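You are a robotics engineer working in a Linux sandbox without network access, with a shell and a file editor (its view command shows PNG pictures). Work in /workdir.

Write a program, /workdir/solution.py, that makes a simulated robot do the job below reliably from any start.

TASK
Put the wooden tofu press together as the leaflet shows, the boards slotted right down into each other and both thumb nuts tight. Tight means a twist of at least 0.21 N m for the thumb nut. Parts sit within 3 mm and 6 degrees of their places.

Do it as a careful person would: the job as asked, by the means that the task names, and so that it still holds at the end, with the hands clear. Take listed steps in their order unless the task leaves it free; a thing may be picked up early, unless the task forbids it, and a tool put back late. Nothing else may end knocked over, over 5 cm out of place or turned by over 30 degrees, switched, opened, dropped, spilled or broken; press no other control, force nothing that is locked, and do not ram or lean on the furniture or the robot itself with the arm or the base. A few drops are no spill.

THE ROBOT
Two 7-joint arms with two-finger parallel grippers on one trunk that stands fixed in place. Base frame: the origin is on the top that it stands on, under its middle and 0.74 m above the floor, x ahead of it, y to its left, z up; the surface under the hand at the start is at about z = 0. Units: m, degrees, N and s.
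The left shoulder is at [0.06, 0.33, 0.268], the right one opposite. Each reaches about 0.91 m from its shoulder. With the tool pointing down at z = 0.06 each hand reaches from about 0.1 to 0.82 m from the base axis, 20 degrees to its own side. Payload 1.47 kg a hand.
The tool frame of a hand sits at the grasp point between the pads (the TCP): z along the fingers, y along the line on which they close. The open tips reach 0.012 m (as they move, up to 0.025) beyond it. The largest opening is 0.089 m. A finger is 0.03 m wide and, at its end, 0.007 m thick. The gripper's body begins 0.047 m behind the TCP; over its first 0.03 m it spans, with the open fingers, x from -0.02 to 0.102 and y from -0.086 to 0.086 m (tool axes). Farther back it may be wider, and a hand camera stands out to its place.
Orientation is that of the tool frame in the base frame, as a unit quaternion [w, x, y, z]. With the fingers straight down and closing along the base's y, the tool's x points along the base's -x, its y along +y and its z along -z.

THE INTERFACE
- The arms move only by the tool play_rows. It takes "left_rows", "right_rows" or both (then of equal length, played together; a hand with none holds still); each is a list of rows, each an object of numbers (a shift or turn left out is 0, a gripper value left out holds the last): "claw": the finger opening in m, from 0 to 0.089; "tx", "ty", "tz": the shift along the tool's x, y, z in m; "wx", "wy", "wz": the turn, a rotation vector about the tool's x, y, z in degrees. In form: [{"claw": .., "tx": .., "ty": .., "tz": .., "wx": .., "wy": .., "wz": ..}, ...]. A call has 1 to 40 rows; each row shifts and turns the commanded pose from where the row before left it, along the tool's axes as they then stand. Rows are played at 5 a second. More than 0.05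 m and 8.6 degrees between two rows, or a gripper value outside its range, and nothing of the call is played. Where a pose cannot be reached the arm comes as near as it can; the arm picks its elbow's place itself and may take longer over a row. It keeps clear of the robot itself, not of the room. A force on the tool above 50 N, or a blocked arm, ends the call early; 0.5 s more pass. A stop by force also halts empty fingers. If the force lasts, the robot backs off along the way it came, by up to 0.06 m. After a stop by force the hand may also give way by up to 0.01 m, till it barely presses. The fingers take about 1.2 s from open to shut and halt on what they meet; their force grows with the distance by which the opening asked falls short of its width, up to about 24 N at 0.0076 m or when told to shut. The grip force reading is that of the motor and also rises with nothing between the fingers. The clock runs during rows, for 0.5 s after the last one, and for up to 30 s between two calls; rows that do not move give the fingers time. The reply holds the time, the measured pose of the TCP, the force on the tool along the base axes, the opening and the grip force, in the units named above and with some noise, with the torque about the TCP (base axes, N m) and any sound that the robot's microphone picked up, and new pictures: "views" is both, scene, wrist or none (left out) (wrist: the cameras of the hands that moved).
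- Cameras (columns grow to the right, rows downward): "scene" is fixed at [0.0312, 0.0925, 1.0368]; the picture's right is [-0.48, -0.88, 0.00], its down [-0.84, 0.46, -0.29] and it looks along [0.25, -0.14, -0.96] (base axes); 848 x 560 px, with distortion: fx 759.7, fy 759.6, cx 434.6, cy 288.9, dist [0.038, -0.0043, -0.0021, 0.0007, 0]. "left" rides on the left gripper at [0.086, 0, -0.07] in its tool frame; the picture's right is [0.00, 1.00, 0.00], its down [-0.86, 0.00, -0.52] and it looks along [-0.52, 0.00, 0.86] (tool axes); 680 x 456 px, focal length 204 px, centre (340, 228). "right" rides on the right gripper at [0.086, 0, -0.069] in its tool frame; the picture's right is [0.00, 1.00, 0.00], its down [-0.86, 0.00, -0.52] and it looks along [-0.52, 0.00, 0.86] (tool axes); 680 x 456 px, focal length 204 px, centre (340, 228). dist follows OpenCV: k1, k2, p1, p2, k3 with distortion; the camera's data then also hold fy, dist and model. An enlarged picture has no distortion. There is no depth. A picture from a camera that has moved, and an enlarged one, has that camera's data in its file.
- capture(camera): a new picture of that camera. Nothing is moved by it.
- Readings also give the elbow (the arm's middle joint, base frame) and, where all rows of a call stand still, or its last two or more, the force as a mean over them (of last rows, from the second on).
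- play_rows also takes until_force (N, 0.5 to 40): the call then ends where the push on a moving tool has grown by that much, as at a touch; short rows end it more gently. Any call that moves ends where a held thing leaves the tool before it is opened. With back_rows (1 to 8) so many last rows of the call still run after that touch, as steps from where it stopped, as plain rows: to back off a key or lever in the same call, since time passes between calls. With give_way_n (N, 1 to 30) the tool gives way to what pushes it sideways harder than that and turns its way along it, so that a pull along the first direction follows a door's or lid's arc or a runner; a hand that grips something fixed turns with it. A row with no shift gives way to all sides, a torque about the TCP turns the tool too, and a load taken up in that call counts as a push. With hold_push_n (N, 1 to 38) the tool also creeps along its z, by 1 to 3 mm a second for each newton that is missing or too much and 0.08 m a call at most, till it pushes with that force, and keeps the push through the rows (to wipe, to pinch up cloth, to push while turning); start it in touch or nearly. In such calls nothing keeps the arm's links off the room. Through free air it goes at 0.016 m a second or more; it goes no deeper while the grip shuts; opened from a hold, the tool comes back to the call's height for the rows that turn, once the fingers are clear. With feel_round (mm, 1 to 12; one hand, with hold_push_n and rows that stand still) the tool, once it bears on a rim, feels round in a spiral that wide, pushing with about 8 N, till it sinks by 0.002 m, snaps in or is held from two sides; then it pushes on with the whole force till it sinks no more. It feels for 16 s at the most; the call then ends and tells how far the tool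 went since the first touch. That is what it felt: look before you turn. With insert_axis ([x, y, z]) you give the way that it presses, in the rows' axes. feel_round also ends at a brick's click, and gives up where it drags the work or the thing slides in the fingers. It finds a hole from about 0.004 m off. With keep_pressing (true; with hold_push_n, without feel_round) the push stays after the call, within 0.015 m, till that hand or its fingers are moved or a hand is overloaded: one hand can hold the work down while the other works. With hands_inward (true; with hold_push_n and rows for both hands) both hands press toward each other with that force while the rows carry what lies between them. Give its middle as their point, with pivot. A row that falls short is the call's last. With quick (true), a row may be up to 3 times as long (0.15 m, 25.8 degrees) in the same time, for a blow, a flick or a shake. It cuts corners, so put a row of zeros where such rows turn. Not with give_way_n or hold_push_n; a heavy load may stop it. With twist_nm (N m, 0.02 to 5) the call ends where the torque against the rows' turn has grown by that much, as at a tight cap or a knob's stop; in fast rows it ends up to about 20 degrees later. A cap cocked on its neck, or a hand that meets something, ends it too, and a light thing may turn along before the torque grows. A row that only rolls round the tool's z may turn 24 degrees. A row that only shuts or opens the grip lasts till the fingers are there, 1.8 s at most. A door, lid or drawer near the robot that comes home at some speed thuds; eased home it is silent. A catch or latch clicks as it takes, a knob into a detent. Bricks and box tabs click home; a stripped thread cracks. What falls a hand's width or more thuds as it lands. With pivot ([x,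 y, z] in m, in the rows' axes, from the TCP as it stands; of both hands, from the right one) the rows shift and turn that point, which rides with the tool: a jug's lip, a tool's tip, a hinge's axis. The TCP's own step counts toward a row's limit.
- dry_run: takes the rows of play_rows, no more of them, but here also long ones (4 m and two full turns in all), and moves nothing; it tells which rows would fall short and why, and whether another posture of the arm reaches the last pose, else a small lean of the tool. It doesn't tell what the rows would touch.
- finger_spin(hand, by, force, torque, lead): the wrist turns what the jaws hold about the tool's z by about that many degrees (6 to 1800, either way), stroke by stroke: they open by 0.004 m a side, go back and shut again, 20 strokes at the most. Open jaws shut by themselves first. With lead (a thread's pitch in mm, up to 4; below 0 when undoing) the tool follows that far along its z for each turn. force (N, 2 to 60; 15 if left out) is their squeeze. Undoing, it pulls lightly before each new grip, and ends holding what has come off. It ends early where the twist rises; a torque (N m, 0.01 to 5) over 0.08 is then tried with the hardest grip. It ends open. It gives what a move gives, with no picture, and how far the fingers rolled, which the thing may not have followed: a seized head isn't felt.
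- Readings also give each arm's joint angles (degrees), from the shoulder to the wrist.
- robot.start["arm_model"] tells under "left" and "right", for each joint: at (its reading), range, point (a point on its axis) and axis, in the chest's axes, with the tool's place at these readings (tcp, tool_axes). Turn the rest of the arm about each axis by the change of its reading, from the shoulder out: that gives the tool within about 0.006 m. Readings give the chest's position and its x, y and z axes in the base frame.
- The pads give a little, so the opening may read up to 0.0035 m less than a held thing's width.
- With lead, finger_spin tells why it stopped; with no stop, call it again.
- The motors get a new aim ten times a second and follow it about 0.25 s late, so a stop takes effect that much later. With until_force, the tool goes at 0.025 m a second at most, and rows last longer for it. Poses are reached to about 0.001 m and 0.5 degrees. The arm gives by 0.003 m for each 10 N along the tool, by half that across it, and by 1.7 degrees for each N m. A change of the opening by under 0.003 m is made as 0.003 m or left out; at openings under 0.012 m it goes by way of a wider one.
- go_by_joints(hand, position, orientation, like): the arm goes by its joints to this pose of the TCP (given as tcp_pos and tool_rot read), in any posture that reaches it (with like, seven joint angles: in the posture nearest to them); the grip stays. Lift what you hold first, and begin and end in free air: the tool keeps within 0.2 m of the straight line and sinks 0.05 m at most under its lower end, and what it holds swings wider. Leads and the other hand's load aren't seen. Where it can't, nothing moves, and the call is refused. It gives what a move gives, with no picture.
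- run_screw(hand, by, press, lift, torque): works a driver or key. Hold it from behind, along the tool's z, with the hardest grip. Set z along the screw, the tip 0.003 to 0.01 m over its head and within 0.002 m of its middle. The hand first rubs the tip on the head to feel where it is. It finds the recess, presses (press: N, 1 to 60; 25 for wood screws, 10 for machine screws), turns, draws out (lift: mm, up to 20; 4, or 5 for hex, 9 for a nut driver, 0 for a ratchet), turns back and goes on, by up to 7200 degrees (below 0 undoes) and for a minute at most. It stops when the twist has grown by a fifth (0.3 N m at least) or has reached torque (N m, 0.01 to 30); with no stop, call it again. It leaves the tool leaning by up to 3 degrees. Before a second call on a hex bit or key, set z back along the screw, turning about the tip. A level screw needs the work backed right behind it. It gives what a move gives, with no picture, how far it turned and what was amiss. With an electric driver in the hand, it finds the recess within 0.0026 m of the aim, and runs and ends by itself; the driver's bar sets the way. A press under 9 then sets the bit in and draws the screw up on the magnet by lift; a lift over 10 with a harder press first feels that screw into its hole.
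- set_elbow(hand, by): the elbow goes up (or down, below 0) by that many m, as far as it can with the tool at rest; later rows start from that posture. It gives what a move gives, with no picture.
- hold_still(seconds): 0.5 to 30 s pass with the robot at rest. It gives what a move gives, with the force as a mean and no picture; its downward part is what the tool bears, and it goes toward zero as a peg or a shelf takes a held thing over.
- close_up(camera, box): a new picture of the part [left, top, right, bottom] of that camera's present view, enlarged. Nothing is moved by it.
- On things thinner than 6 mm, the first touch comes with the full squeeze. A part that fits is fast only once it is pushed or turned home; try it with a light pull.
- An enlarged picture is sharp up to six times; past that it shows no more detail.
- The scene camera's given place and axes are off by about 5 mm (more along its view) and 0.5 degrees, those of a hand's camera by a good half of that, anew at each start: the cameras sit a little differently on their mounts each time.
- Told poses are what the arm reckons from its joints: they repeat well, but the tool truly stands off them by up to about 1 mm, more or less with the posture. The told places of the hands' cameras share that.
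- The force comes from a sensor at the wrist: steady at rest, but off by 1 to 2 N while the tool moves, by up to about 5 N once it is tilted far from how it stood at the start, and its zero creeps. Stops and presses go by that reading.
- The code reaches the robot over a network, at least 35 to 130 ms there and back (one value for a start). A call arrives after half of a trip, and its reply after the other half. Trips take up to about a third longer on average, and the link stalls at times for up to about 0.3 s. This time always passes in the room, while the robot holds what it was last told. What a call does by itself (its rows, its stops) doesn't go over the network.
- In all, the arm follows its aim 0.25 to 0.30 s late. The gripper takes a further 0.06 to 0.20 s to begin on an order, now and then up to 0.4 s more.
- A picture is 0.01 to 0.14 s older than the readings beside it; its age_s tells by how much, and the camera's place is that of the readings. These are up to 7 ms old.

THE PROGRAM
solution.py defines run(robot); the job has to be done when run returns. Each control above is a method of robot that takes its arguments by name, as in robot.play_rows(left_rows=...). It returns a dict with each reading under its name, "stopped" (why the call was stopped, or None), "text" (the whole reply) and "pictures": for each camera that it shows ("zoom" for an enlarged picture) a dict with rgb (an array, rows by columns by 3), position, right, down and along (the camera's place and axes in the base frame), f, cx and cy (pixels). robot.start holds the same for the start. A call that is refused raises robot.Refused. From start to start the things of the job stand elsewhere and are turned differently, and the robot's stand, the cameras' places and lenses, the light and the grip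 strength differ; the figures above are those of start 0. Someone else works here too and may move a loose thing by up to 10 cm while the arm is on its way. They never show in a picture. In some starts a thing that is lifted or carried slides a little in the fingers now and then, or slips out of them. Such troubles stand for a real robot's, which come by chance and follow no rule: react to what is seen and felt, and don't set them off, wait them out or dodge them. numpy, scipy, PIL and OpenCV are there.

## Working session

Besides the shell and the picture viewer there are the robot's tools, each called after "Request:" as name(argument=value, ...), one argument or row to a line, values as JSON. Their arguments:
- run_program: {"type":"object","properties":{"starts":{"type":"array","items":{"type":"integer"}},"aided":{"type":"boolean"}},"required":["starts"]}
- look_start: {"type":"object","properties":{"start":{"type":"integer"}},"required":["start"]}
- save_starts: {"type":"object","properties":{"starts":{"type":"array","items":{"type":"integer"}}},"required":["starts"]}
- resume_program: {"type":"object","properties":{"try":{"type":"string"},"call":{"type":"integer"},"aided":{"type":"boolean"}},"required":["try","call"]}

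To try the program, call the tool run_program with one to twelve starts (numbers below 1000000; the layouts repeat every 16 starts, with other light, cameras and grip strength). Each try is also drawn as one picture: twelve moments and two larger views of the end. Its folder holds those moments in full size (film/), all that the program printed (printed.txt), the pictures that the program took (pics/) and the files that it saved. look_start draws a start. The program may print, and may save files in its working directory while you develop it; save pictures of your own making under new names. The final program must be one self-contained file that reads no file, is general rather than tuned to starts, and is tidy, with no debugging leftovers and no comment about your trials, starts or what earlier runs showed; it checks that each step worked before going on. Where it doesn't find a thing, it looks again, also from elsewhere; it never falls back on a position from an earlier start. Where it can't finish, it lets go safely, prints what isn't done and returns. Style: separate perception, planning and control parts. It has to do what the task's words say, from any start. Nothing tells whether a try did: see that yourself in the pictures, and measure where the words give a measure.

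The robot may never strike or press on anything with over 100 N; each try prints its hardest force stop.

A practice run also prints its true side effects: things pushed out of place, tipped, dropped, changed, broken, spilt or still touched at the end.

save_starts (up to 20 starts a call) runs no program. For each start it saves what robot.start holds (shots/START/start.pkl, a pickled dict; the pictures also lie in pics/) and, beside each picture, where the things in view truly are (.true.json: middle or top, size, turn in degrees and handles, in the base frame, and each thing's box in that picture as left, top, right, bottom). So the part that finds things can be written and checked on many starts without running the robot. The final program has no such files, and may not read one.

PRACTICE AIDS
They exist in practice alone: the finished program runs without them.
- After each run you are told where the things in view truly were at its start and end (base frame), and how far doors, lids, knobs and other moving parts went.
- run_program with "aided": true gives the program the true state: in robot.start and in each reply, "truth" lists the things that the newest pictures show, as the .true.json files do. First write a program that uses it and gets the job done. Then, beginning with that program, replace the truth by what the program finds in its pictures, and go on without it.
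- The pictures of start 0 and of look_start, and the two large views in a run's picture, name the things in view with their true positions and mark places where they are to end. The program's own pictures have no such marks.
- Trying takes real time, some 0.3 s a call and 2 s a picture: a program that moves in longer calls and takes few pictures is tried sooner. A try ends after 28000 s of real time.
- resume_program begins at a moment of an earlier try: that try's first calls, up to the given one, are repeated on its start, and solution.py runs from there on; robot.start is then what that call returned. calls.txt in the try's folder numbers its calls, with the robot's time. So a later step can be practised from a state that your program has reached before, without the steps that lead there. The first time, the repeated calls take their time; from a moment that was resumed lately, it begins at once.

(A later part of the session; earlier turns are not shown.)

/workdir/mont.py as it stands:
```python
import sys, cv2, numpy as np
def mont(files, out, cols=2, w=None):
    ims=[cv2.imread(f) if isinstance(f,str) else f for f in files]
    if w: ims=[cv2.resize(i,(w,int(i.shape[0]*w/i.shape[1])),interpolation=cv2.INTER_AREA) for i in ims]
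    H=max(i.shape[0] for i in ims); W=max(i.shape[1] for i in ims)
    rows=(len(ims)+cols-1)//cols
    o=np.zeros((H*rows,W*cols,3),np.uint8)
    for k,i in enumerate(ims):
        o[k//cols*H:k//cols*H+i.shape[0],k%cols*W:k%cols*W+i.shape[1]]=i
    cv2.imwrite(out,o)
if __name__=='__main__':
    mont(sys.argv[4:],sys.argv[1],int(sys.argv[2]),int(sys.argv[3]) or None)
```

```bash
cd /workdir; mkdir -p src; cat > src/00_head.py <<'EOF'
"""Put the wooden tofu press together as its leaflet shows.

The file has five parts: geometry, the shapes of the kit and of the robot,
perception, planning, and control; the job that uses them comes last.
Lengths are in metres and angles in radians unless a name says otherwise.
"""
import itertools
from dataclasses import dataclass, field

import cv2
import numpy as np
from scipy import ndimage
from scipy.spatial.transform import Rotation

MM = 0.001
DEG = np.pi / 180
EOF
cat > src/10_geometry.py <<'EOF'
# =============================================================================
# Geometry: a pose is a 4 x 4 matrix
# =============================================================================


def pose(xyz=(0, 0, 0), turn=(0, 0, 0)):
    """The pose with that origin and that rotation vector or rotation matrix."""
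    turn = np.asarray(turn, float)
    result = np.eye(4)
    result[:3, :3] = turn if turn.ndim == 2 else cv2.Rodrigues(turn)[0]
    result[:3, 3] = xyz
    return result


def flat(x, y, yaw, z=0.0):
    """An upright pose, turned by yaw about the vertical."""
    return pose((x, y, z), (0, 0, yaw))


def inverse(frame):
    back = frame[:3, :3].T
    return pose(-back @ frame[:3, 3], back)


def apply(frame, points):
    return np.asarray(points) @ frame[:3, :3].T + frame[:3, 3]


def shifted(frame, by):
    return pose(by) @ frame


def raised(frame, by):
    return shifted(frame, (0, 0, by))


def yaw_of(frame):
    return np.arctan2(frame[1, 0], frame[0, 0])


def turn_of(frame):
    return Rotation.from_matrix(frame[:3, :3]).as_rotvec()


def offset(start, end):
    """Shift and rotation vector from one pose to another, in the first one's axes."""
    step = inverse(start) @ end
    return np.r_[step[:3, 3], turn_of(step)]


def distance(a, b):
    return np.linalg.norm(a[:3, 3] - b[:3, 3])


def unit(vectors):
    vectors = np.asarray(vectors, float)
    return vectors / np.maximum(np.linalg.norm(vectors, axis=-1, keepdims=True), 1e-12)


def wrapped(angle, period=2 * np.pi):
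    return (angle + period / 2) % period - period / 2


def circle(count, phase=0.0):
    """Unit vectors spread evenly round the z axis."""
    angles = phase + np.arange(count) * 2 * np.pi / count
    return np.c_[np.cos(angles), np.sin(angles), np.zeros(count)]


X_AXIS, Y_AXIS, Z_AXIS = np.eye(3)
EOF
cat > src/20_shape.py <<'EOF'
class Shape:
    """A rigid thing as convex solids, which hide and collide, and as edges, which are seen.

    An edge is kept as samples: a point on the axis of its rounding, its direction, the normals
    of the two faces that meet there, the rounding's radius, and a flag for a drum's flank.
    """

    FACETS = 12

    def __init__(self, spacing=2.5 * MM):
        self.spacing = spacing
        self.planes = np.zeros((0, self.FACETS + 2, 4))
        self.corners = []
        self.samples = np.zeros((0, 14))

    def solid(self, normals, corners):
        normals, corners = np.asarray(normals, float), np.asarray(corners, float)
        planes = np.c_[normals, (corners @ normals.T).max(0)]
        self.planes = np.r_[self.planes, np.resize(planes, (1, self.FACETS + 2, 4))]
        self.corners.append(corners)

    def block(self, low, high, frame=np.eye(4)):
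        corners = apply(frame, list(itertools.product(*zip(low, high))))
        self.solid(np.r_[frame[:3, :3].T, -frame[:3, :3].T], corners)

    def drum(self, x, y, radius, low, high):
        sides = circle(self.FACETS)
        rim = radius * circle(self.FACETS, np.pi / self.FACETS)
        self.solid(np.r_[sides, [Z_AXIS, -Z_AXIS]], np.r_[rim + (x, y, low), rim + (x, y, high)])

    def _add(self, points, tangents, first, second, rounding=0.0, flank=0.0):
        columns = [np.broadcast_to(part, points.shape) for part in (points, tangents, first, second)]
        extra = np.tile((rounding, flank), (len(points), 1))
        self.samples = np.r_[self.samples, np.hstack(columns + [extra])]

    def _along(self, start, end):
        start, end = np.asarray(start, float), np.asarray(end, float)
        count = max(2, round(np.linalg.norm(end - start) / self.spacing))
        return start + np.outer(np.arange(1, count + 1) / (count + 1), end - start), unit(end - start)

    def edge(self, start, end, first, second, rounding=0.0):
        points, tangent = self._along(start, end)
        self._add(points - rounding * np.add(first, second), tangent, first, second, rounding)

    def flanks(self, x, y, radius, low, high):
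        """The two outlines of an upright drum."""
        points, tangent = self._along((x, y, low), (x, y, high))
        for side in (-1, 1):
            self._add(points, tangent, X_AXIS, X_AXIS, radius, side)

    def ring(self, x, y, z, radius, count, facing=Z_AXIS):
        spokes = circle(count)
        self._add(radius * spokes + (x, y, z), np.cross(Z_AXIS, spokes), facing, facing)

    def prism_edges(self, outline, low, high, axes=(0, 1, 2), rounding=0.0, ends=(-1, 1), walls=True):
        """The edges of an outline (anticlockwise, along axes[:2]) drawn out along axes[2]."""
        basis = np.eye(3)[list(axes)]
        corners = np.asarray(outline, float) @ basis[:2]
        sides = unit(np.roll(outline, -1, 0) - np.asarray(outline))
        normals = sides[:, ::-1] * (1, -1) @ basis[:2]
        for i, corner in enumerate(corners):
            following = corners[(i + 1) % len(corners)]
            for end in ends:
                level = basis[2] * (high if end > 0 else low)
                self.edge(corner + level, following + level, normals[i], end * basis[2], rounding)
            if walls:
                convex = sides[i - 1, 0] * sides[i, 1] > sides[i - 1, 1] * sides[i, 0]
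                self.edge(corner + basis[2] * low, corner + basis[2] * high, normals[i - 1], normals[i],
                          rounding if convex else 0.0)

    def edges_from(self, eye):
        """Points and directions of the edges that face an eye, given in the shape's frame."""
        axis, tangent, first, second = (self.samples[:, i:i + 3] for i in (0, 3, 6, 9))
        rounding, flank = self.samples[:, 12:13], self.samples[:, 13:]
        sight = unit(eye - axis)
        shown = np.c_[(first * sight).sum(1), (second * sight).sum(1)] > 0.02
        crease = unit(first + second)
        across = unit(np.cross(tangent, sight))
        across *= np.where(flank != 0, flank, np.sign((across * crease).sum(1, keepdims=True)))
        outward = np.where(shown.all(1, keepdims=True) & (flank == 0), crease, across)
        keep = shown.any(1) | (flank[:, 0] != 0)
        return (axis + rounding * outward)[keep], tangent[keep]

    def hides(self, eye, points, grow):
        """Which points lie behind the solids, grown by that much, as seen from the eye."""
        if not len(self.planes):
            return np.zeros(len(points), bool)
        normals, reach = self.planes[..., :3], self.planes[..., 3] + grow
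        rate = np.einsum("kpi,ni->nkp", normals, points - eye)
        rate = np.where(np.abs(rate) < 1e-12, 1e-12, rate)
        meets = (reach - normals @ eye) / rate
        enters = np.where(rate < 0, meets, 0.0).max(2)
        leaves = np.where(rate > 0, meets, 1.0).min(2)
        return (enters < leaves).any(1)


def rectangle(length, width, x=0.0, y=0.0):
    return np.array([(-1, -1), (1, -1), (1, 1), (-1, 1)]) * (length / 2, width / 2) + (x, y)
EOF
cat > src/30_view.py <<'EOF'
# =============================================================================
# Perception
# =============================================================================


class View:
    """A picture and the place of its camera (x right, y down, z along the view)."""

    def __init__(self, picture, correction=np.eye(4)):
        axes = np.array([picture["right"], picture["down"], picture["along"]]).T
        self.told = pose(picture["position"], Rotation.from_matrix(axes).as_matrix())
        self.frame = self.told @ correction
        self.focal = float(picture["f"])
        self.centre = np.array([picture["cx"], picture["cy"]]) - 0.5
        self.rgb = cv2.GaussianBlur(np.asarray(picture["rgb"], np.float32), (0, 0), 0.7)
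        self.size = np.array(self.rgb.shape[1::-1])

    @property
    def eye(self):
        return self.frame[:3, 3]

    def project(self, points):
        local = apply(inverse(self.frame), points)
        return self.centre + self.focal * local[..., :2] / np.maximum(local[..., 2:], 1e-6)

    def on_level(self, pixels, height=0.0):
        """Where the lines of sight through these pixels meet a level plane."""
        rays = (np.asarray(pixels, float) - self.centre) / self.focal @ self.frame[:3, :2].T + self.frame[:3, 2]
        return self.eye + rays * (height - self.eye[2]) / np.minimum(rays[..., 2:], -1e-6)

    def shows(self, pixels, border=3):
        return ((pixels >= border) & (pixels < self.size - border)).all(-1)

    @staticmethod
    def sample(image, pixels):
        pixels = np.asarray(pixels, np.float32)
        return cv2.remap(image, pixels[..., 0], pixels[..., 1], cv2.INTER_LINEAR, borderMode=cv2.BORDER_REPLICATE)

    def contrast_across(self, pixels, normals, reach):
        """Colour steps, relative to the brightness, at whole pixels along each normal."""
        steps = np.arange(-reach - 1, reach + 2)
        lines = pixels[:, None] + steps[:, None] * normals[:, None]
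        aside = normals[:, None, ::-1] * (1, -1)
        colours = sum(self.sample(self.rgb, lines + k * aside) for k in (-1.5, 0, 1.5)) / 3
        rise = np.linalg.norm(colours[:, 2:] - colours[:, :-2], axis=2)
        return rise, rise / (colours[:, 1:-1].mean(2) + 40)
EOF
cat > src/32_fit.py <<'EOF'
@dataclass
class Fit:
    """A fitted pose, the share of its edges that the pictures bear out, and its uncertainty."""
    pose: np.ndarray
    support: float = 0.0
    count: int = 0
    spread: np.ndarray = field(default_factory=lambda: np.full(6, np.inf))


EDGE_CONTRAST = 0.045    # the least colour step that counts as an edge
EDGE_NOISE = 2.0         # pixels; generous, since the errors along one edge go together


def seen_edges(view, shape, place, blockers=()):
    """The shape's edge samples that the view should show: points, pixels and normals in the picture."""
    eye = apply(inverse(place), view.eye)
    points, tangents = shape.edges_from(eye)
    keep = ~shape.hides(eye, points, -0.7 * MM)
    points, tangents = apply(place, points[keep]), tangents[keep] @ place[:3, :3].T
    pixels = view.project(points)
    course = view.project(points + 0.1 * MM * tangents) - pixels
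    keep = view.shows(pixels) & (np.linalg.norm(unit(points - view.eye) - tangents, axis=1) > 0.05)
    for other, other_place in blockers:
        back = inverse(other_place)
        keep[keep] = ~other.hides(apply(back, view.eye), apply(back, points[keep]), 1.2 * MM)
    return points[keep], pixels[keep], unit(course[keep])[:, ::-1] * (1, -1)


def edge_slopes(view, points, normals, pivot):
    """How far each edge point moves along its normal, in pixels, as the shape moves about the pivot."""
    local = apply(inverse(view.frame), points)
    depth = local[:, 2:]
    slope = np.c_[normals, -(normals * local[:, :2]).sum(1, keepdims=True) / depth] * view.focal / depth
    slope = slope @ view.frame[:3, :3].T @ pivot[:3, :3]
    return np.c_[slope, np.cross(apply(inverse(pivot), points), slope)]


def nearest_edges(view, pixels, normals, width):
    """For each sample, the way along its normal to the likeliest edge and that edge's contrast."""
    reach = int(np.ceil(2.5 * width)) + 1
    rise, contrast = view.contrast_across(pixels, normals, reach)
    steps = np.arange(-reach + 1, reach)
    peak = (rise[:, 1:-1] >= rise[:, :-2]) & (rise[:, 1:-1] > rise[:, 2:])
    appeal = peak * np.sqrt(contrast[:, 1:-1]) * np.exp(-0.5 * (steps / width) ** 2)
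    best, rows = appeal.argmax(1) + 1, np.arange(len(pixels))
    before, at, after = rise[rows, best - 1], rise[rows, best], rise[rows, best + 1]
    fine = 0.5 * (before - after) / np.minimum(before - 2 * at + after, -1e-6)
    return best - reach + np.clip(fine, -0.5, 0.5), contrast[rows, best] * (appeal.max(1) > 0)


def search_edges(views, shape, guess, sigma, pivot, blockers):
    """The move about the pivot, within the given spreads, that lays the most edges on contrast."""
    reach, slopes, profiles = 60, [], []
    for view in views:
        points, pixels, normals = seen_edges(view, shape, guess, blockers)
        if len(points):
            pick = slice(None, None, 1 + len(points) // 300)
            slopes.append(edge_slopes(view, points[pick], normals[pick], pivot))
            contrast = view.contrast_across(pixels[pick], normals[pick], reach)[1]
            profiles.append(np.tanh(contrast / (4 * EDGE_CONTRAST)))
    if not slopes:
        return np.zeros(6)
    slopes, profiles = np.vstack(slopes) * sigma, np.vstack(profiles)
    profiles -= ndimage.uniform_filter1d(profiles, 15, axis=1, mode="nearest")
    scatter = np.sqrt((slopes ** 2).sum(1).mean())
    random, rows = np.random.default_rng(0), np.arange(len(slopes))
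    moves = np.zeros((1, 6))
    for shrink, count in ((1.3, 4000), (0.4, 2000), (0.15, 1500), (0.05, 1000)):
        tries = moves[np.arange(count) % len(moves)] + shrink * random.standard_normal((count, 6))
        tries = np.r_[moves, tries * (sigma > 0)]
        smooth = ndimage.gaussian_filter1d(profiles, np.clip(0.2 * shrink * scatter, 0.7, 3.0), axis=1)
        ways = np.clip(np.rint(tries @ slopes.T).astype(int), -reach, reach) + reach
        merit = smooth[rows, ways].mean(1) - 0.002 * (tries ** 2).sum(1)
        moves = tries[np.argsort(-merit)[:count // 100]]
    return moves[0] * sigma


def fit_edges(views, shape, guess, sigma, pivot=None, blockers=(), search=True):
    """Refine a shape's pose on the edges of the views.

    sigma holds the guess's uncertainty as shifts along and turns about the pivot's axes; a zero
    keeps that freedom fixed. Blockers are (shape, pose) pairs that may stand in the way.
    """
    sigma = np.asarray(sigma, float)
    pivot = guess if pivot is None else pivot
    hold = inverse(pivot) @ guess
    move = search_edges(views, shape, guess, sigma, pivot, blockers) if search else np.zeros(6)
    fit = Fit(guess)
    for width in (4.0, 3.0, 2.0, 2.0, 1.5, 1.5, 1.5):
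        moved = pivot @ pose(move[:3], move[3:])
        slopes, ways, contrast = [], [], []
        for view in views:
            points, pixels, normals = seen_edges(view, shape, moved @ hold, blockers)
            if len(points):
                slopes.append(edge_slopes(view, points, normals, moved))
                way, strength = nearest_edges(view, pixels, normals, width)
                ways.append(way)
                contrast.append(strength)
        if sum(map(len, ways)) < 12:
            return Fit(guess)
        slopes, ways, contrast = np.vstack(slopes) * sigma, np.concatenate(ways), np.concatenate(contrast)
        trust = np.clip(contrast / EDGE_CONTRAST - 0.5, 0, 2) / 2 / EDGE_NOISE ** 2
        scaled, step = move / np.maximum(sigma, 1e-12), np.zeros(6)
        for _ in range(4):
            weights = trust / (1 + ((ways - slopes @ step) / (0.45 * width)) ** 2) ** 2
            normal = slopes.T @ (weights[:, None] * slopes) + np.eye(6)
            step = np.linalg.solve(normal, slopes.T @ (weights * ways) - scaled)
        move = move + step * sigma
        borne = (np.abs(ways - slopes @ step) < 1.3) & (contrast > EDGE_CONTRAST)
        fit = Fit(pivot @ pose(move[:3], move[3:]) @ hold, borne.mean(), int(borne.sum()),
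                  np.sqrt(np.diag(np.linalg.inv(normal))) * sigma)
    return fit
EOF
cat > dev/L.py <<'EOF'
import glob,sys,pickle,json,os,time
sys.path.insert(0,'/workdir')
from mont import mont
for _f in sorted(glob.glob('/workdir/src/*.py')): exec(compile(open(_f).read(),_f,'exec'))
np.set_printoptions(precision=3,suppress=True,linewidth=200)
def draw(view,items,blockers=(),scale=1):
    im=cv2.resize(np.clip(view.rgb[...,::-1],0,255).astype(np.uint8),None,fx=scale,fy=scale,interpolation=cv2.INTER_CUBIC)
    for shape,place,*b in items:
        pts,pix,nrm=seen_edges(view,shape,place,b[0] if b else blockers)
        if not len(pts): continue
        way,c=nearest_edges(view,pix,nrm,1.5)
        for p,w,k in zip(pix,way,c):
            col=(0,255,0) if abs(w)<1.3 and k>EDGE_CONTRAST else (0,0,255)
            cv2.circle(im,tuple(np.round(((p+.5)*scale-.5)*16).astype(int)),int(16*1.0),col,-1,cv2.LINE_AA,4)
    return im
def mmdeg(v): return np.r_[v[:3]/MM,v[3:]/DEG]
def truth(i):
    d={}
    for c in ['scene','left','right']:
        for t in json.load(open(f'/workdir/shots/{i%16}/pics/000_{c}.true.json'))['things']: d[(t['name'],tuple(t['centre']))]=t
    return list(d.values())
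def tpose(t): return flat(t['centre'][0],t['centre'][1],t['yaw']*DEG,t['foot_top_z'][0])
def shape_fit(make,p0,obs,sig,iters=6,width=(4,3,2,1.5,1.5,1.5)):
    """dev: fit shape parameters together with a free pose per (view,pose)."""
    p=np.array(p0,float); poses=[o[1].copy() for o in obs]; n=len(p)
    for w in width:
        sh=make(p); H=np.eye(n)/(3*MM)**2; g=-(p-p0)/(3*MM)**2; keep=[]
        shs=[make(p+1e-6*e) for e in np.eye(n)]
        for k,o in enumerate(obs):
            v=o[0]; T=poses[k]; bl=o[2] if len(o)>2 else ()
            pts,pix,nrm=seen_edges(v,sh,T,bl)
            if len(pts)<10: keep.append(None); continue
            eye=apply(inverse(T),v.eye); allp=apply(T,sh.edges_from(eye)[0])
            from scipy.spatial import cKDTree
            idx=cKDTree(allp).query(pts)[1]
            Js=[]
            for s2 in shs:
                q=s2.edges_from(eye)[0]
                q=apply(T,q); q=q[idx] if len(q)==len(allp) else q[cKDTree(q).query(pts)[1]]
                Js.append(np.clip(((v.project(q)-pix)*nrm).sum(1)/1e-6,-3e4,3e4))
            Js=np.array(Js).T; Jp=edge_slopes(v,pts,nrm,T)
            way,c=nearest_edges(v,pix,nrm,w); W=np.clip(c/EDGE_CONTRAST-.5,0,2)/2/(1+(way/(.6*w))**2)**2
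            d0=offset(o[1],T); Pm=np.diag(1/np.array(sig)**2)
            A=Jp.T@(W[:,None]*Jp)+Pm; B=Jp.T@(W[:,None]*Js); b=Jp.T@(W*way)-Pm@d0; Ai=np.linalg.inv(A)
            H+=Js.T@(W[:,None]*Js)-B.T@Ai@B; g+=Js.T@(W*way)-B.T@Ai@b; keep.append((Ai,B,b))
        dp=np.linalg.solve(H,g); p+=dp
        for k,kk in enumerate(keep):
            if kk: d=kk[0]@(kk[2]-kk[1]@dp); poses[k]=poses[k]@pose(d[:3],d[3:])
    return p,np.sqrt(np.diag(np.linalg.inv(H))),poses
EOF
cat > dev/t.py <<'EOF'
exec(open('/workdir/dev/L.py').read())
def mk(p):
    top,gl,gw,gy,gd,px,pz,pr,sx,sr,sz,tr,tt,rd=p
    s=Shape(4*MM)
    s.block((-.11,-.058,0),(.11,.058,top)); s.prism_edges(rectangle(.22,.116),0,top,rounding=rd)
    for k in(-1,1):
        s.prism_edges(rectangle(gl,gw,0,k*gy)[::-1],top-gd,top,ends=(1,),walls=False,rounding=rd)
        s.drum(k*px,0,.004,top,pz); s.ring(k*px,0,pz,pr,10)
        s.drum(k*sx,0,sr,top,sz); s.flanks(k*sx,0,sr,top,sz); s.ring(k*sx,0,sz,sr,16)
        s.drum(k*sx,0,tr,sz,.134); s.flanks(k*sx,0,tr,sz,.133); s.ring(k*sx,0,.134,tt,12)
    return s
p0=np.array([18,145,9,34,8,30,27,3.2,88,8,88,4,3.2,.3])*MM
G=Shape(); 
for k in(-1,1): G.block((-.017,min(k*.043,k*.066),-.05),(.017,max(k*.043,k*.066),.014))
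G.block((-.03,-.09,-.15),(.03,.09,-.04))
MOUNT=pose((0.086,0,-0.0695),np.array([[0,1,0],[-0.8569,0,-0.5155],[-0.5155,0,0.8569]]).T)
obs=[];ims=[]
for i in [0,3,5,7,12,14]:
    T0=tpose([t for t in truth(i) if 'base' in t['name']][0])
    for s in pickle.load(open(f'runs/006_start{i}/shots.pkl','rb')):
        if s['name']!='base': continue
        v=View(s); bl=[(G,v.told@inverse(MOUNT))]
        t=time.time()
        f=fit_edges([v],mk(p0),T0,[3*MM]*3+[.4*DEG]*3,blockers=bl)
        if i==0: print(s['hand'],mmdeg(offset(T0,f.pose)),round(f.support,2),f.count,mmdeg(f.spread),round(time.time()-t,2))
        obs.append((v,f.pose,bl))
p,sd,poses=shape_fit(mk,p0,obs,[3*MM]*3+[.5*DEG]*3)
print(p/MM,'\n',sd/MM)
p,sd,poses=shape_fit(mk,p,[(o[0],T,o[2]) for o,T in zip(obs,poses)],[3*MM]*3+[.5*DEG]*3)
print(p/MM,'\n',sd/MM)
mont([draw(obs[k][0],[(mk(p),poses[k])],obs[k][2],1.2) for k in(0,18,38,57)],'pics/a.png')
EOF
python3 dev/t.py
```

```text
left [-0.286 -1.345  0.704  0.071  0.253 -0.038] 0.87 430 [0.176 0.142 0.411 0.154 0.196 0.103] 0.05
left [ 1.419 -0.43   0.774  0.054  0.041 -0.046] 0.92 459 [0.156 0.119 0.42  0.138 0.185 0.085] 0.04
left [ 2.01   1.147  0.39  -0.075 -0.047 -0.081] 0.85 424 [0.173 0.167 0.468 0.197 0.144 0.112] 0.04
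left [ 1.456  2.456  0.652 -0.094 -0.138  0.001] 0.89 493 [0.187 0.2   0.447 0.2   0.159 0.119] 0.04
left [ 0.144  3.045  0.787  0.002 -0.027  0.022] 0.89 478 [0.189 0.21  0.442 0.202 0.183 0.124] 0.04
left [ 2.598  0.614  0.498 -0.092 -0.123 -0.082] 0.9 380 [0.189 0.119 0.528 0.178 0.305 0.088] 0.04
left [0.167 1.506 0.286 0.084 0.03  0.001] 0.91 408 [0.208 0.159 0.48  0.216 0.257 0.116] 0.04
left [-0.326  0.137  0.626  0.114  0.218 -0.03 ] 0.89 443 [0.217 0.125 0.566 0.169 0.166 0.095] 0.04
right [ 0.4   -2.123 -3.138  0.192  0.036 -0.285] 0.89 437 [0.176 0.142 0.413 0.137 0.178 0.105] 0.04
right [-2.254 -1.467 -2.904  0.066 -0.22  -0.186] 0.87 432 [0.173 0.132 0.441 0.159 0.161 0.107] 0.04
right [-2.932  1.127 -3.288  0.053 -0.123 -0.219] 0.85 425 [0.201 0.142 0.495 0.217 0.16  0.105] 0.04
right [-2.169  3.008 -3.403 -0.034 -0.026 -0.225] 0.85 474 [0.179 0.172 0.425 0.201 0.146 0.109] 0.04
right [-0.175  4.261 -3.25  -0.089  0.018 -0.207] 0.93 499 [0.19  0.204 0.434 0.187 0.169 0.124] 0.04
right [-3.301  0.37  -3.061 -0.016  0.027 -0.242] 0.88 376 [0.171 0.121 0.507 0.169 0.292 0.095] 0.04
right [-0.745  1.616 -3.866  0.175 -0.009 -0.271] 0.94 404 [0.218 0.172 0.523 0.182 0.262 0.127] 0.03
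right [-0.407 -0.585 -2.966  0.161 -0.19  -0.185] 0.86 426 [0.191 0.158 0.578 0.181 0.185 0.115] 0.04
[ 19.328 145.427   9.412  33.936   8.     29.972  27.913   3.041  87.968   7.353  91.36    3.904   2.989  -0.38 ] 
 [0.103 0.068 0.025 0.008 3.    0.027 0.139 0.018 0.025 0.008 0.113 0.011 0.022 0.051]
[ 21.581 145.455   9.424  33.937   8.     29.964  30.264   3.041  87.917   7.354  93.849   3.904   2.978  -0.408] 
 [0.064 0.067 0.025 0.008 3.    0.027 0.11  0.018 0.025 0.008 0.063 0.011 0.014 0.051]
```

View /workdir/pics/a.png

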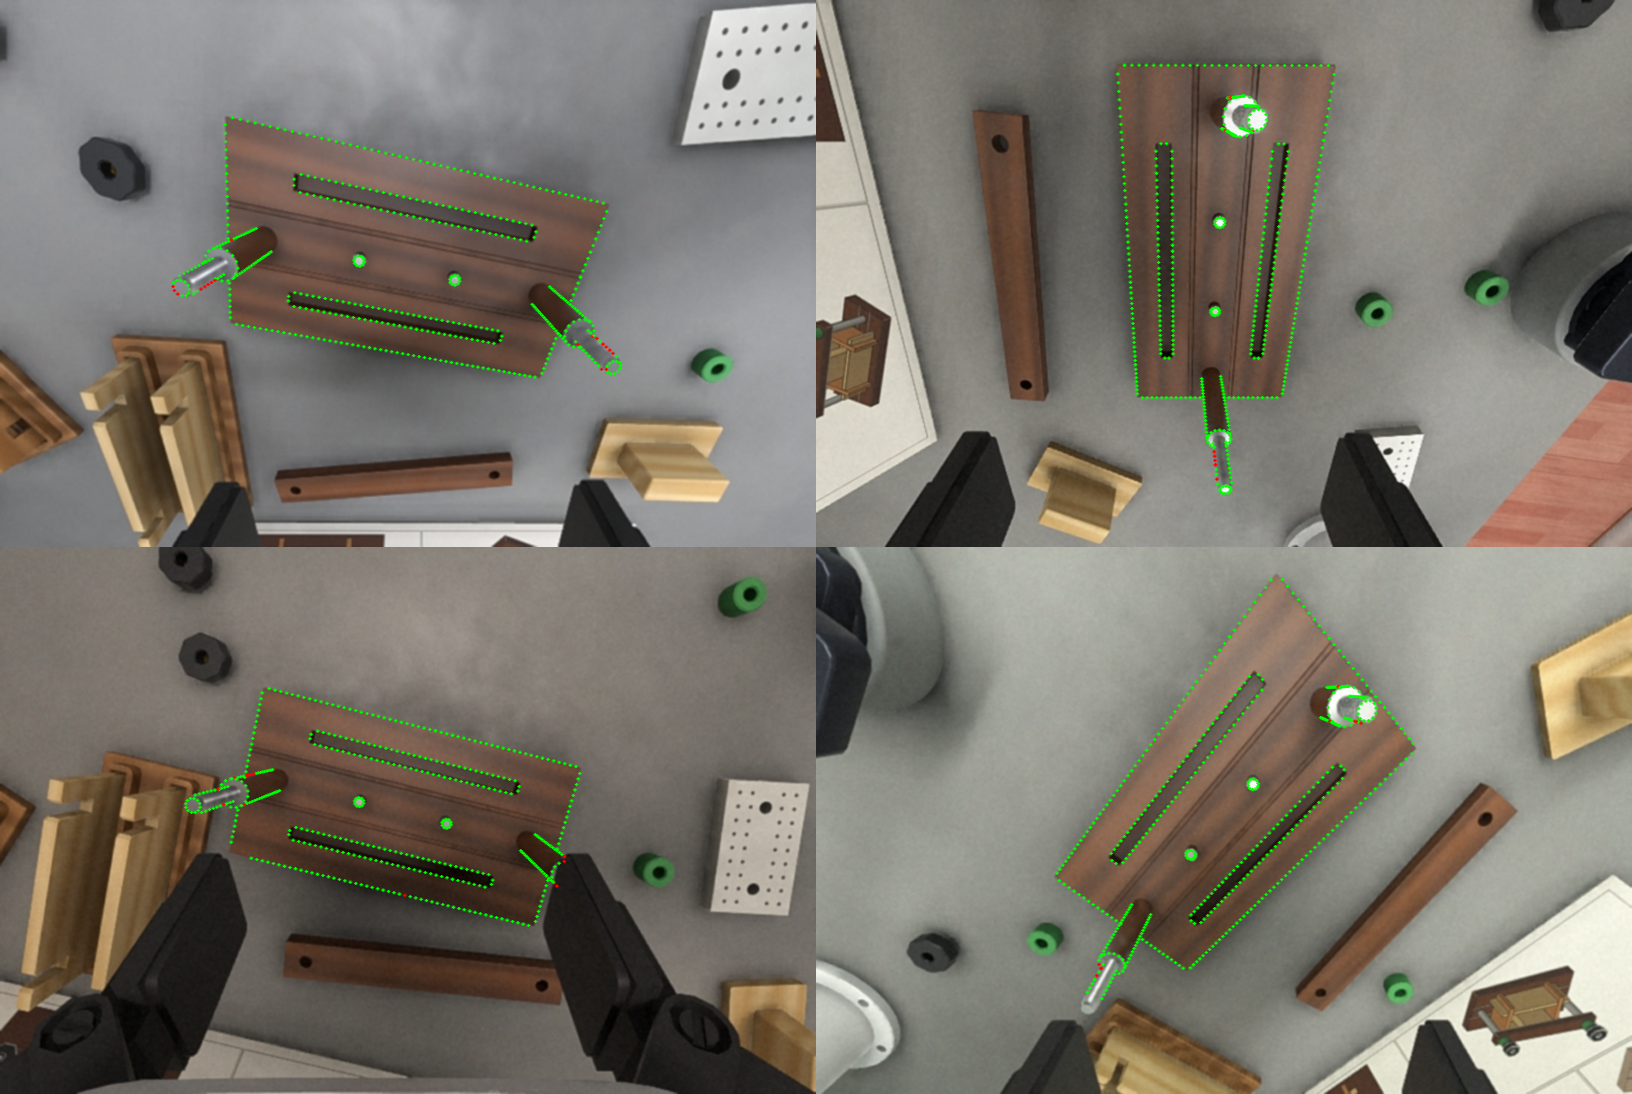

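```bash
cd /workdir; cat > dev/t.py <<'EOF'
exec(open('/workdir/dev/L.py').read())
def mk(p):
    top,gl,gw,gy,px,pz,pr,sx,sr,sz,tr,tt,L,W,dh=p
    s=Shape(4*MM)
    s.block((-.11,-.058,0),(.11,.058,top)); s.prism_edges(rectangle(.22+L,.116+W),0,top)
    for k in(-1,1):
        s.prism_edges(rectangle(gl,gw,0,k*gy)[::-1],0,top,ends=(1,),walls=False)
        s.drum(k*px,0,.004,top,pz); s.ring(k*px,0,pz,pr,10)
        s.drum(k*sx,0,sr,top,sz); s.flanks(k*sx,0,sr,top,sz); s.ring(k*sx,0,sz,sr,16)
        s.drum(k*sx,0,tr,sz,.134); s.flanks(k*sx,0,tr,sz,.133); s.ring(k*sx,0,.134+k*dh,tt,12)
    return s
p=np.array([22,145.4,9.4,34,30,31,3,88,7.4,94,4,3,0,0,0])*MM
G=Shape(); 
for k in(-1,1): G.block((-.017,min(k*.043,k*.066),-.05),(.017,max(k*.043,k*.066),.014))
G.block((-.03,-.09,-.15),(.03,.09,-.04))
MOUNT=pose((0.086,0,-0.0695),np.array([[0,1,0],[-0.8569,0,-0.5155],[-0.5155,0,0.8569]]).T)
obs=[];ims=[];key=[]
for i in [0,3,5,7,12,14]:
    T0=tpose([t for t in truth(i) if 'base' in t['name']][0])
    for s in pickle.load(open(f'runs/006_start{i}/shots.pkl','rb')):
        if s['name']!='base': continue
        v=View(s); bl=[(G,v.told@inverse(MOUNT))]
        f=fit_edges([v],mk(p),T0,[3*MM]*3+[.4*DEG]*3,blockers=bl)
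        obs.append((v,f.pose,bl)); key.append((i,s['hand']))
for it in range(3):
    p,sd,poses=shape_fit(mk,p,obs,[3*MM]*3+[.5*DEG]*3,width=(3,2,1.5,1.5))
    obs=[(o[0],T,o[2]) for o,T in zip(obs,poses)]
    print(p/MM)
from scipy.optimize import least_squares
cal={}
for k in sorted(set(key)):
    oo=[o for o,kk in zip(obs,key) if kk==k]
    def res(x):
        C=pose(x[:3],x[3:6]); B=oo[0][1].copy(); B=flat(B[0,3]+x[6],B[1,3]+x[7],yaw_of(B)+x[8],x[9])
        return np.concatenate([mmdeg(offset(B,o[0].told@C@inverse(o[0].told)@o[1]))*[1,1,1,5,5,5] for o in oo])
    r=least_squares(res,np.zeros(10),x_scale=1e-3); cal[k]=r.x[:6]
    print(k,mmdeg(r.x[:6]),'z',round(r.x[9]/MM,2),'rms',np.sqrt((r.fun.reshape(-1,6)**2).mean(0))/[1,1,1,5,5,5])
pickle.dump(cal,open('dev/cal.pkl','wb'))
EOF
python3 dev/t.py
```

```text
[ 20.515 146.95    9.371  34.329  30.312  29.226   3.075  88.926   7.439  93.514   3.957   3.011   2.885   1.389   0.133]
[ 19.918 147.87    9.429  34.544  30.501  28.673   3.095  89.501   7.486  93.312   3.977   3.031   4.289   2.137   0.138]
[ 19.591 148.427   9.465  34.675  30.618  28.363   3.107  89.86    7.516  93.19    3.992   3.044   5.133   2.593   0.138]
(0, 'left') [-0.115 -0.176 -6.865  0.041  0.001  0.376] z -1.99 rms [0.606 0.363 0.738 0.135 0.097 0.027]
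(0, 'right') [  0.091  -0.02  -10.219  -0.05    0.097  -0.091] z -2.95 rms [0.725 0.35  0.747 0.133 0.068 0.037]
(3, 'left') [ 1.925 -2.76  -0.784 -0.14   0.264 -0.378] z -3.34 rms [0.673 0.329 0.768 0.112 0.085 0.036]
(3, 'right') [-3.071 -0.215  5.01  -0.445  0.236 -0.188] z -3.38 rms [0.609 0.476 0.636 0.178 0.11  0.055]
(5, 'left') [ 3.766 -0.255 -5.24  -0.273 -0.074 -0.026] z -2.93 rms [0.639 0.466 0.686 0.104 0.098 0.03 ]
(5, 'right') [ 0.234 -1.188  2.009  0.168  0.071 -0.196] z -3.6 rms [0.675 0.282 0.763 0.119 0.095 0.053]
(7, 'left') [-2.299 -0.05   3.144  0.182  0.525  0.006] z -3.78 rms [0.622 0.436 0.754 0.035 0.062 0.051]
(7, 'right') [ 2.089 -3.307 -3.408  0.156  0.395 -0.136] z -3.6 rms [0.691 0.311 0.819 0.055 0.071 0.062]
(12, 'left') [-1.593 -0.007 -1.447 -0.029  0.361 -0.206] z -2.38 rms [0.668 0.427 0.935 0.116 0.121 0.049]
(12, 'right') [-0.701 -0.987 -2.24  -0.21   0.181 -0.089] z -3.45 rms [0.698 0.292 0.85  0.089 0.063 0.064]
(14, 'left') [-0.91   1.311  1.496  0.077  0.053  0.323] z -3.54 rms [0.681 0.362 0.796 0.083 0.082 0.036]
(14, 'right') [-0.235  0.291 -2.225  0.207  0.367 -0.17 ] z -2.22 rms [0.794 0.219 0.835 0.137 0.205 0.051]
```

```bash
cd /workdir; sed -i 's/top,gl,gw,gy,px,pz,pr,sx,sr,sz,tr,tt,L,W,dh=p/top,gl,gw,gy,px,pz,pr,sx,sr,sz,tr,tt,L,W,dh=p; gy=.034; sx=.088; px=.03/; s/range(3):/range(5):/' dev/t.py; python3 dev/t.py
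```

```text
[ 21.452 145.538   9.282  34.     30.     30.15    3.045  88.      7.363  93.923   3.915   2.98    0.754   0.235   0.133]
[ 21.397 145.556   9.284  34.     30.     30.117   3.047  88.      7.362  93.917   3.91    2.98    0.814   0.245   0.142]
[ 21.388 145.558   9.284  34.     30.     30.115   3.047  88.      7.362  93.917   3.909   2.98    0.825   0.245   0.144]
[ 21.386 145.558   9.284  34.     30.     30.115   3.047  88.      7.362  93.917   3.909   2.98    0.826   0.245   0.145]
[ 21.386 145.558   9.284  34.     30.     30.115   3.047  88.      7.362  93.917   3.909   2.98    0.826   0.245   0.145]
(0, 'left') [ 0.038  1.268 -5.748  0.107  0.014  0.326] z 1.57 rms [0.121 0.143 0.18  0.176 0.101 0.033]
(0, 'right') [-0.104  1.491 -9.216  0.015  0.1   -0.051] z 0.78 rms [0.175 0.215 0.161 0.168 0.067 0.044]
(3, 'left') [ 2.015 -1.349  0.197 -0.094  0.27  -0.404] z 0.29 rms [0.131 0.185 0.145 0.146 0.098 0.036]
(3, 'right') [-3.155  1.206  5.82  -0.391  0.218 -0.117] z 0.28 rms [0.146 0.212 0.217 0.21  0.095 0.055]
(5, 'left') [ 3.756  1.227 -4.257 -0.209 -0.045 -0.087] z 0.76 rms [0.118 0.25  0.312 0.149 0.107 0.031]
(5, 'right') [ 0.037  0.337  2.827  0.237  0.072 -0.155] z 0.12 rms [0.18  0.121 0.197 0.153 0.09  0.059]
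(7, 'left') [-2.146  1.436  3.942  0.243  0.547 -0.058] z -0.03 rms [0.136 0.218 0.216 0.075 0.071 0.052]
(7, 'right') [ 1.883 -1.726 -2.516  0.223  0.391 -0.083] z 0.14 rms [0.119 0.191 0.222 0.09  0.075 0.07 ]
(12, 'left') [-1.459  1.426 -0.546  0.025  0.384 -0.26 ] z 1.35 rms [0.219 0.23  0.247 0.169 0.141 0.05 ]
(12, 'right') [-0.818  0.544 -1.367 -0.144  0.166 -0.027] z 0.29 rms [0.167 0.11  0.171 0.128 0.062 0.065]
(14, 'left') [-0.813  2.715  2.411  0.135  0.081  0.261] z 0.12 rms [0.204 0.17  0.194 0.122 0.097 0.038]
(14, 'right') [-0.376  1.846 -1.411  0.273  0.354 -0.104] z 1.58 rms [0.287 0.099 0.297 0.152 0.199 0.053]
```

```bash
cd /workdir; cat > dev/t.py <<'EOF'
exec(open('/workdir/dev/L.py').read())
MOUNT=pose((0.086,0,-0.0695),np.array([[0,1,0],[-0.8569,0,-0.5155],[-0.5155,0,0.8569]]).T)
cal=pickle.load(open('dev/cal.pkl','rb'))
ims=[]
for i,h in [(0,'right'),(3,'left')]:
    s=[s for s in pickle.load(open(f'runs/006_start{i}/shots.pkl','rb')) if s['name']=='fing' and s['hand']==h][1]
    c=cal[i,h]; v=View(s,pose(c[:3],c[3:]))
    st=s['state']; w,x,y,z=st[h+'_tool_rot']; T=pose(st[h+'_tcp_pos'],Rotation.from_quat([x,y,z,w]).as_matrix())
    print(st[h+'_tool_rot'],st[h+'_gripper_width']); 
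    sh=Shape(1*MM)
    for k in(-1,1):
        sh.prism_edges(rectangle(.03,.007,0,k*(.0444+.0035)),-.028,.012)
    v.rgb=255*(v.rgb/255)**.55
    im=draw(v,[(sh,T)],scale=2.4); ims.append(im[60:900])
mont(ims,'pics/a.png',1)
for h in('left','right'):
  for i in [0,3,5,7,12,14]:
    M=[]
    for s in pickle.load(open(f'runs/006_start{i}/shots.pkl','rb')):
        if s['hand']!=h: continue
        st=s['state']; w,x,y,z=st[h+'_tool_rot']; T=pose(st[h+'_tcp_pos'],Rotation.from_quat([x,y,z,w]).as_matrix())
        M.append(mmdeg(offset(MOUNT,inverse(T)@View(s).told)))
    print(h,i,np.mean(M,0),np.std(M,0))
EOF
python3 dev/t.py
```

```text
[0.001, 0.94, 0.342, 0.0] 0.0888
[-0.002, 0.939, -0.343, 0.0] 0.0889
left 0 [ 0.023  0.552 -1.042 -0.12   0.02   0.056] [0.227 0.19  0.206 0.099 0.056 0.077]
left 3 [ 0.185  0.33  -0.917 -0.09   0.056  0.007] [0.192 0.336 0.07  0.06  0.051 0.018]
left 5 [-0.111  0.188 -0.922 -0.098  0.012 -0.015] [0.123 0.183 0.116 0.034 0.06  0.076]
left 7 [ 0.265  0.265 -0.973 -0.087 -0.041  0.015] [0.198 0.18  0.132 0.046 0.038 0.047]
left 12 [ 0.062  0.213 -0.988 -0.077 -0.031  0.081] [0.163 0.145 0.232 0.05  0.07  0.037]
left 14 [-0.094  0.289 -0.799 -0.144  0.002  0.015] [0.197 0.154 0.139 0.053 0.06  0.051]
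right 0 [ 0.034  0.324  0.72  -0.064 -0.054 -0.031] [0.578 0.31  0.151 0.067 0.065 0.052]
right 3 [ 0.226  0.091 -0.318 -0.125  0.025 -0.025] [0.476 0.357 0.176 0.067 0.068 0.068]
right 5 [-0.181 -0.155 -0.447 -0.116  0.021 -0.038] [0.313 0.339 0.172 0.047 0.041 0.034]
right 7 [ 0.16  -0.141 -0.656 -0.099  0.028  0.054] [0.309 0.188 0.176 0.077 0.05  0.061]
right 12 [ 0.112 -0.104 -0.647 -0.132 -0.088  0.028] [0.197 0.226 0.2   0.034 0.064 0.064]
right 14 [-0.135  0.188 -0.376 -0.093 -0.017 -0.001] [0.279 0.229 0.183 0.042 0.053 0.068]
```

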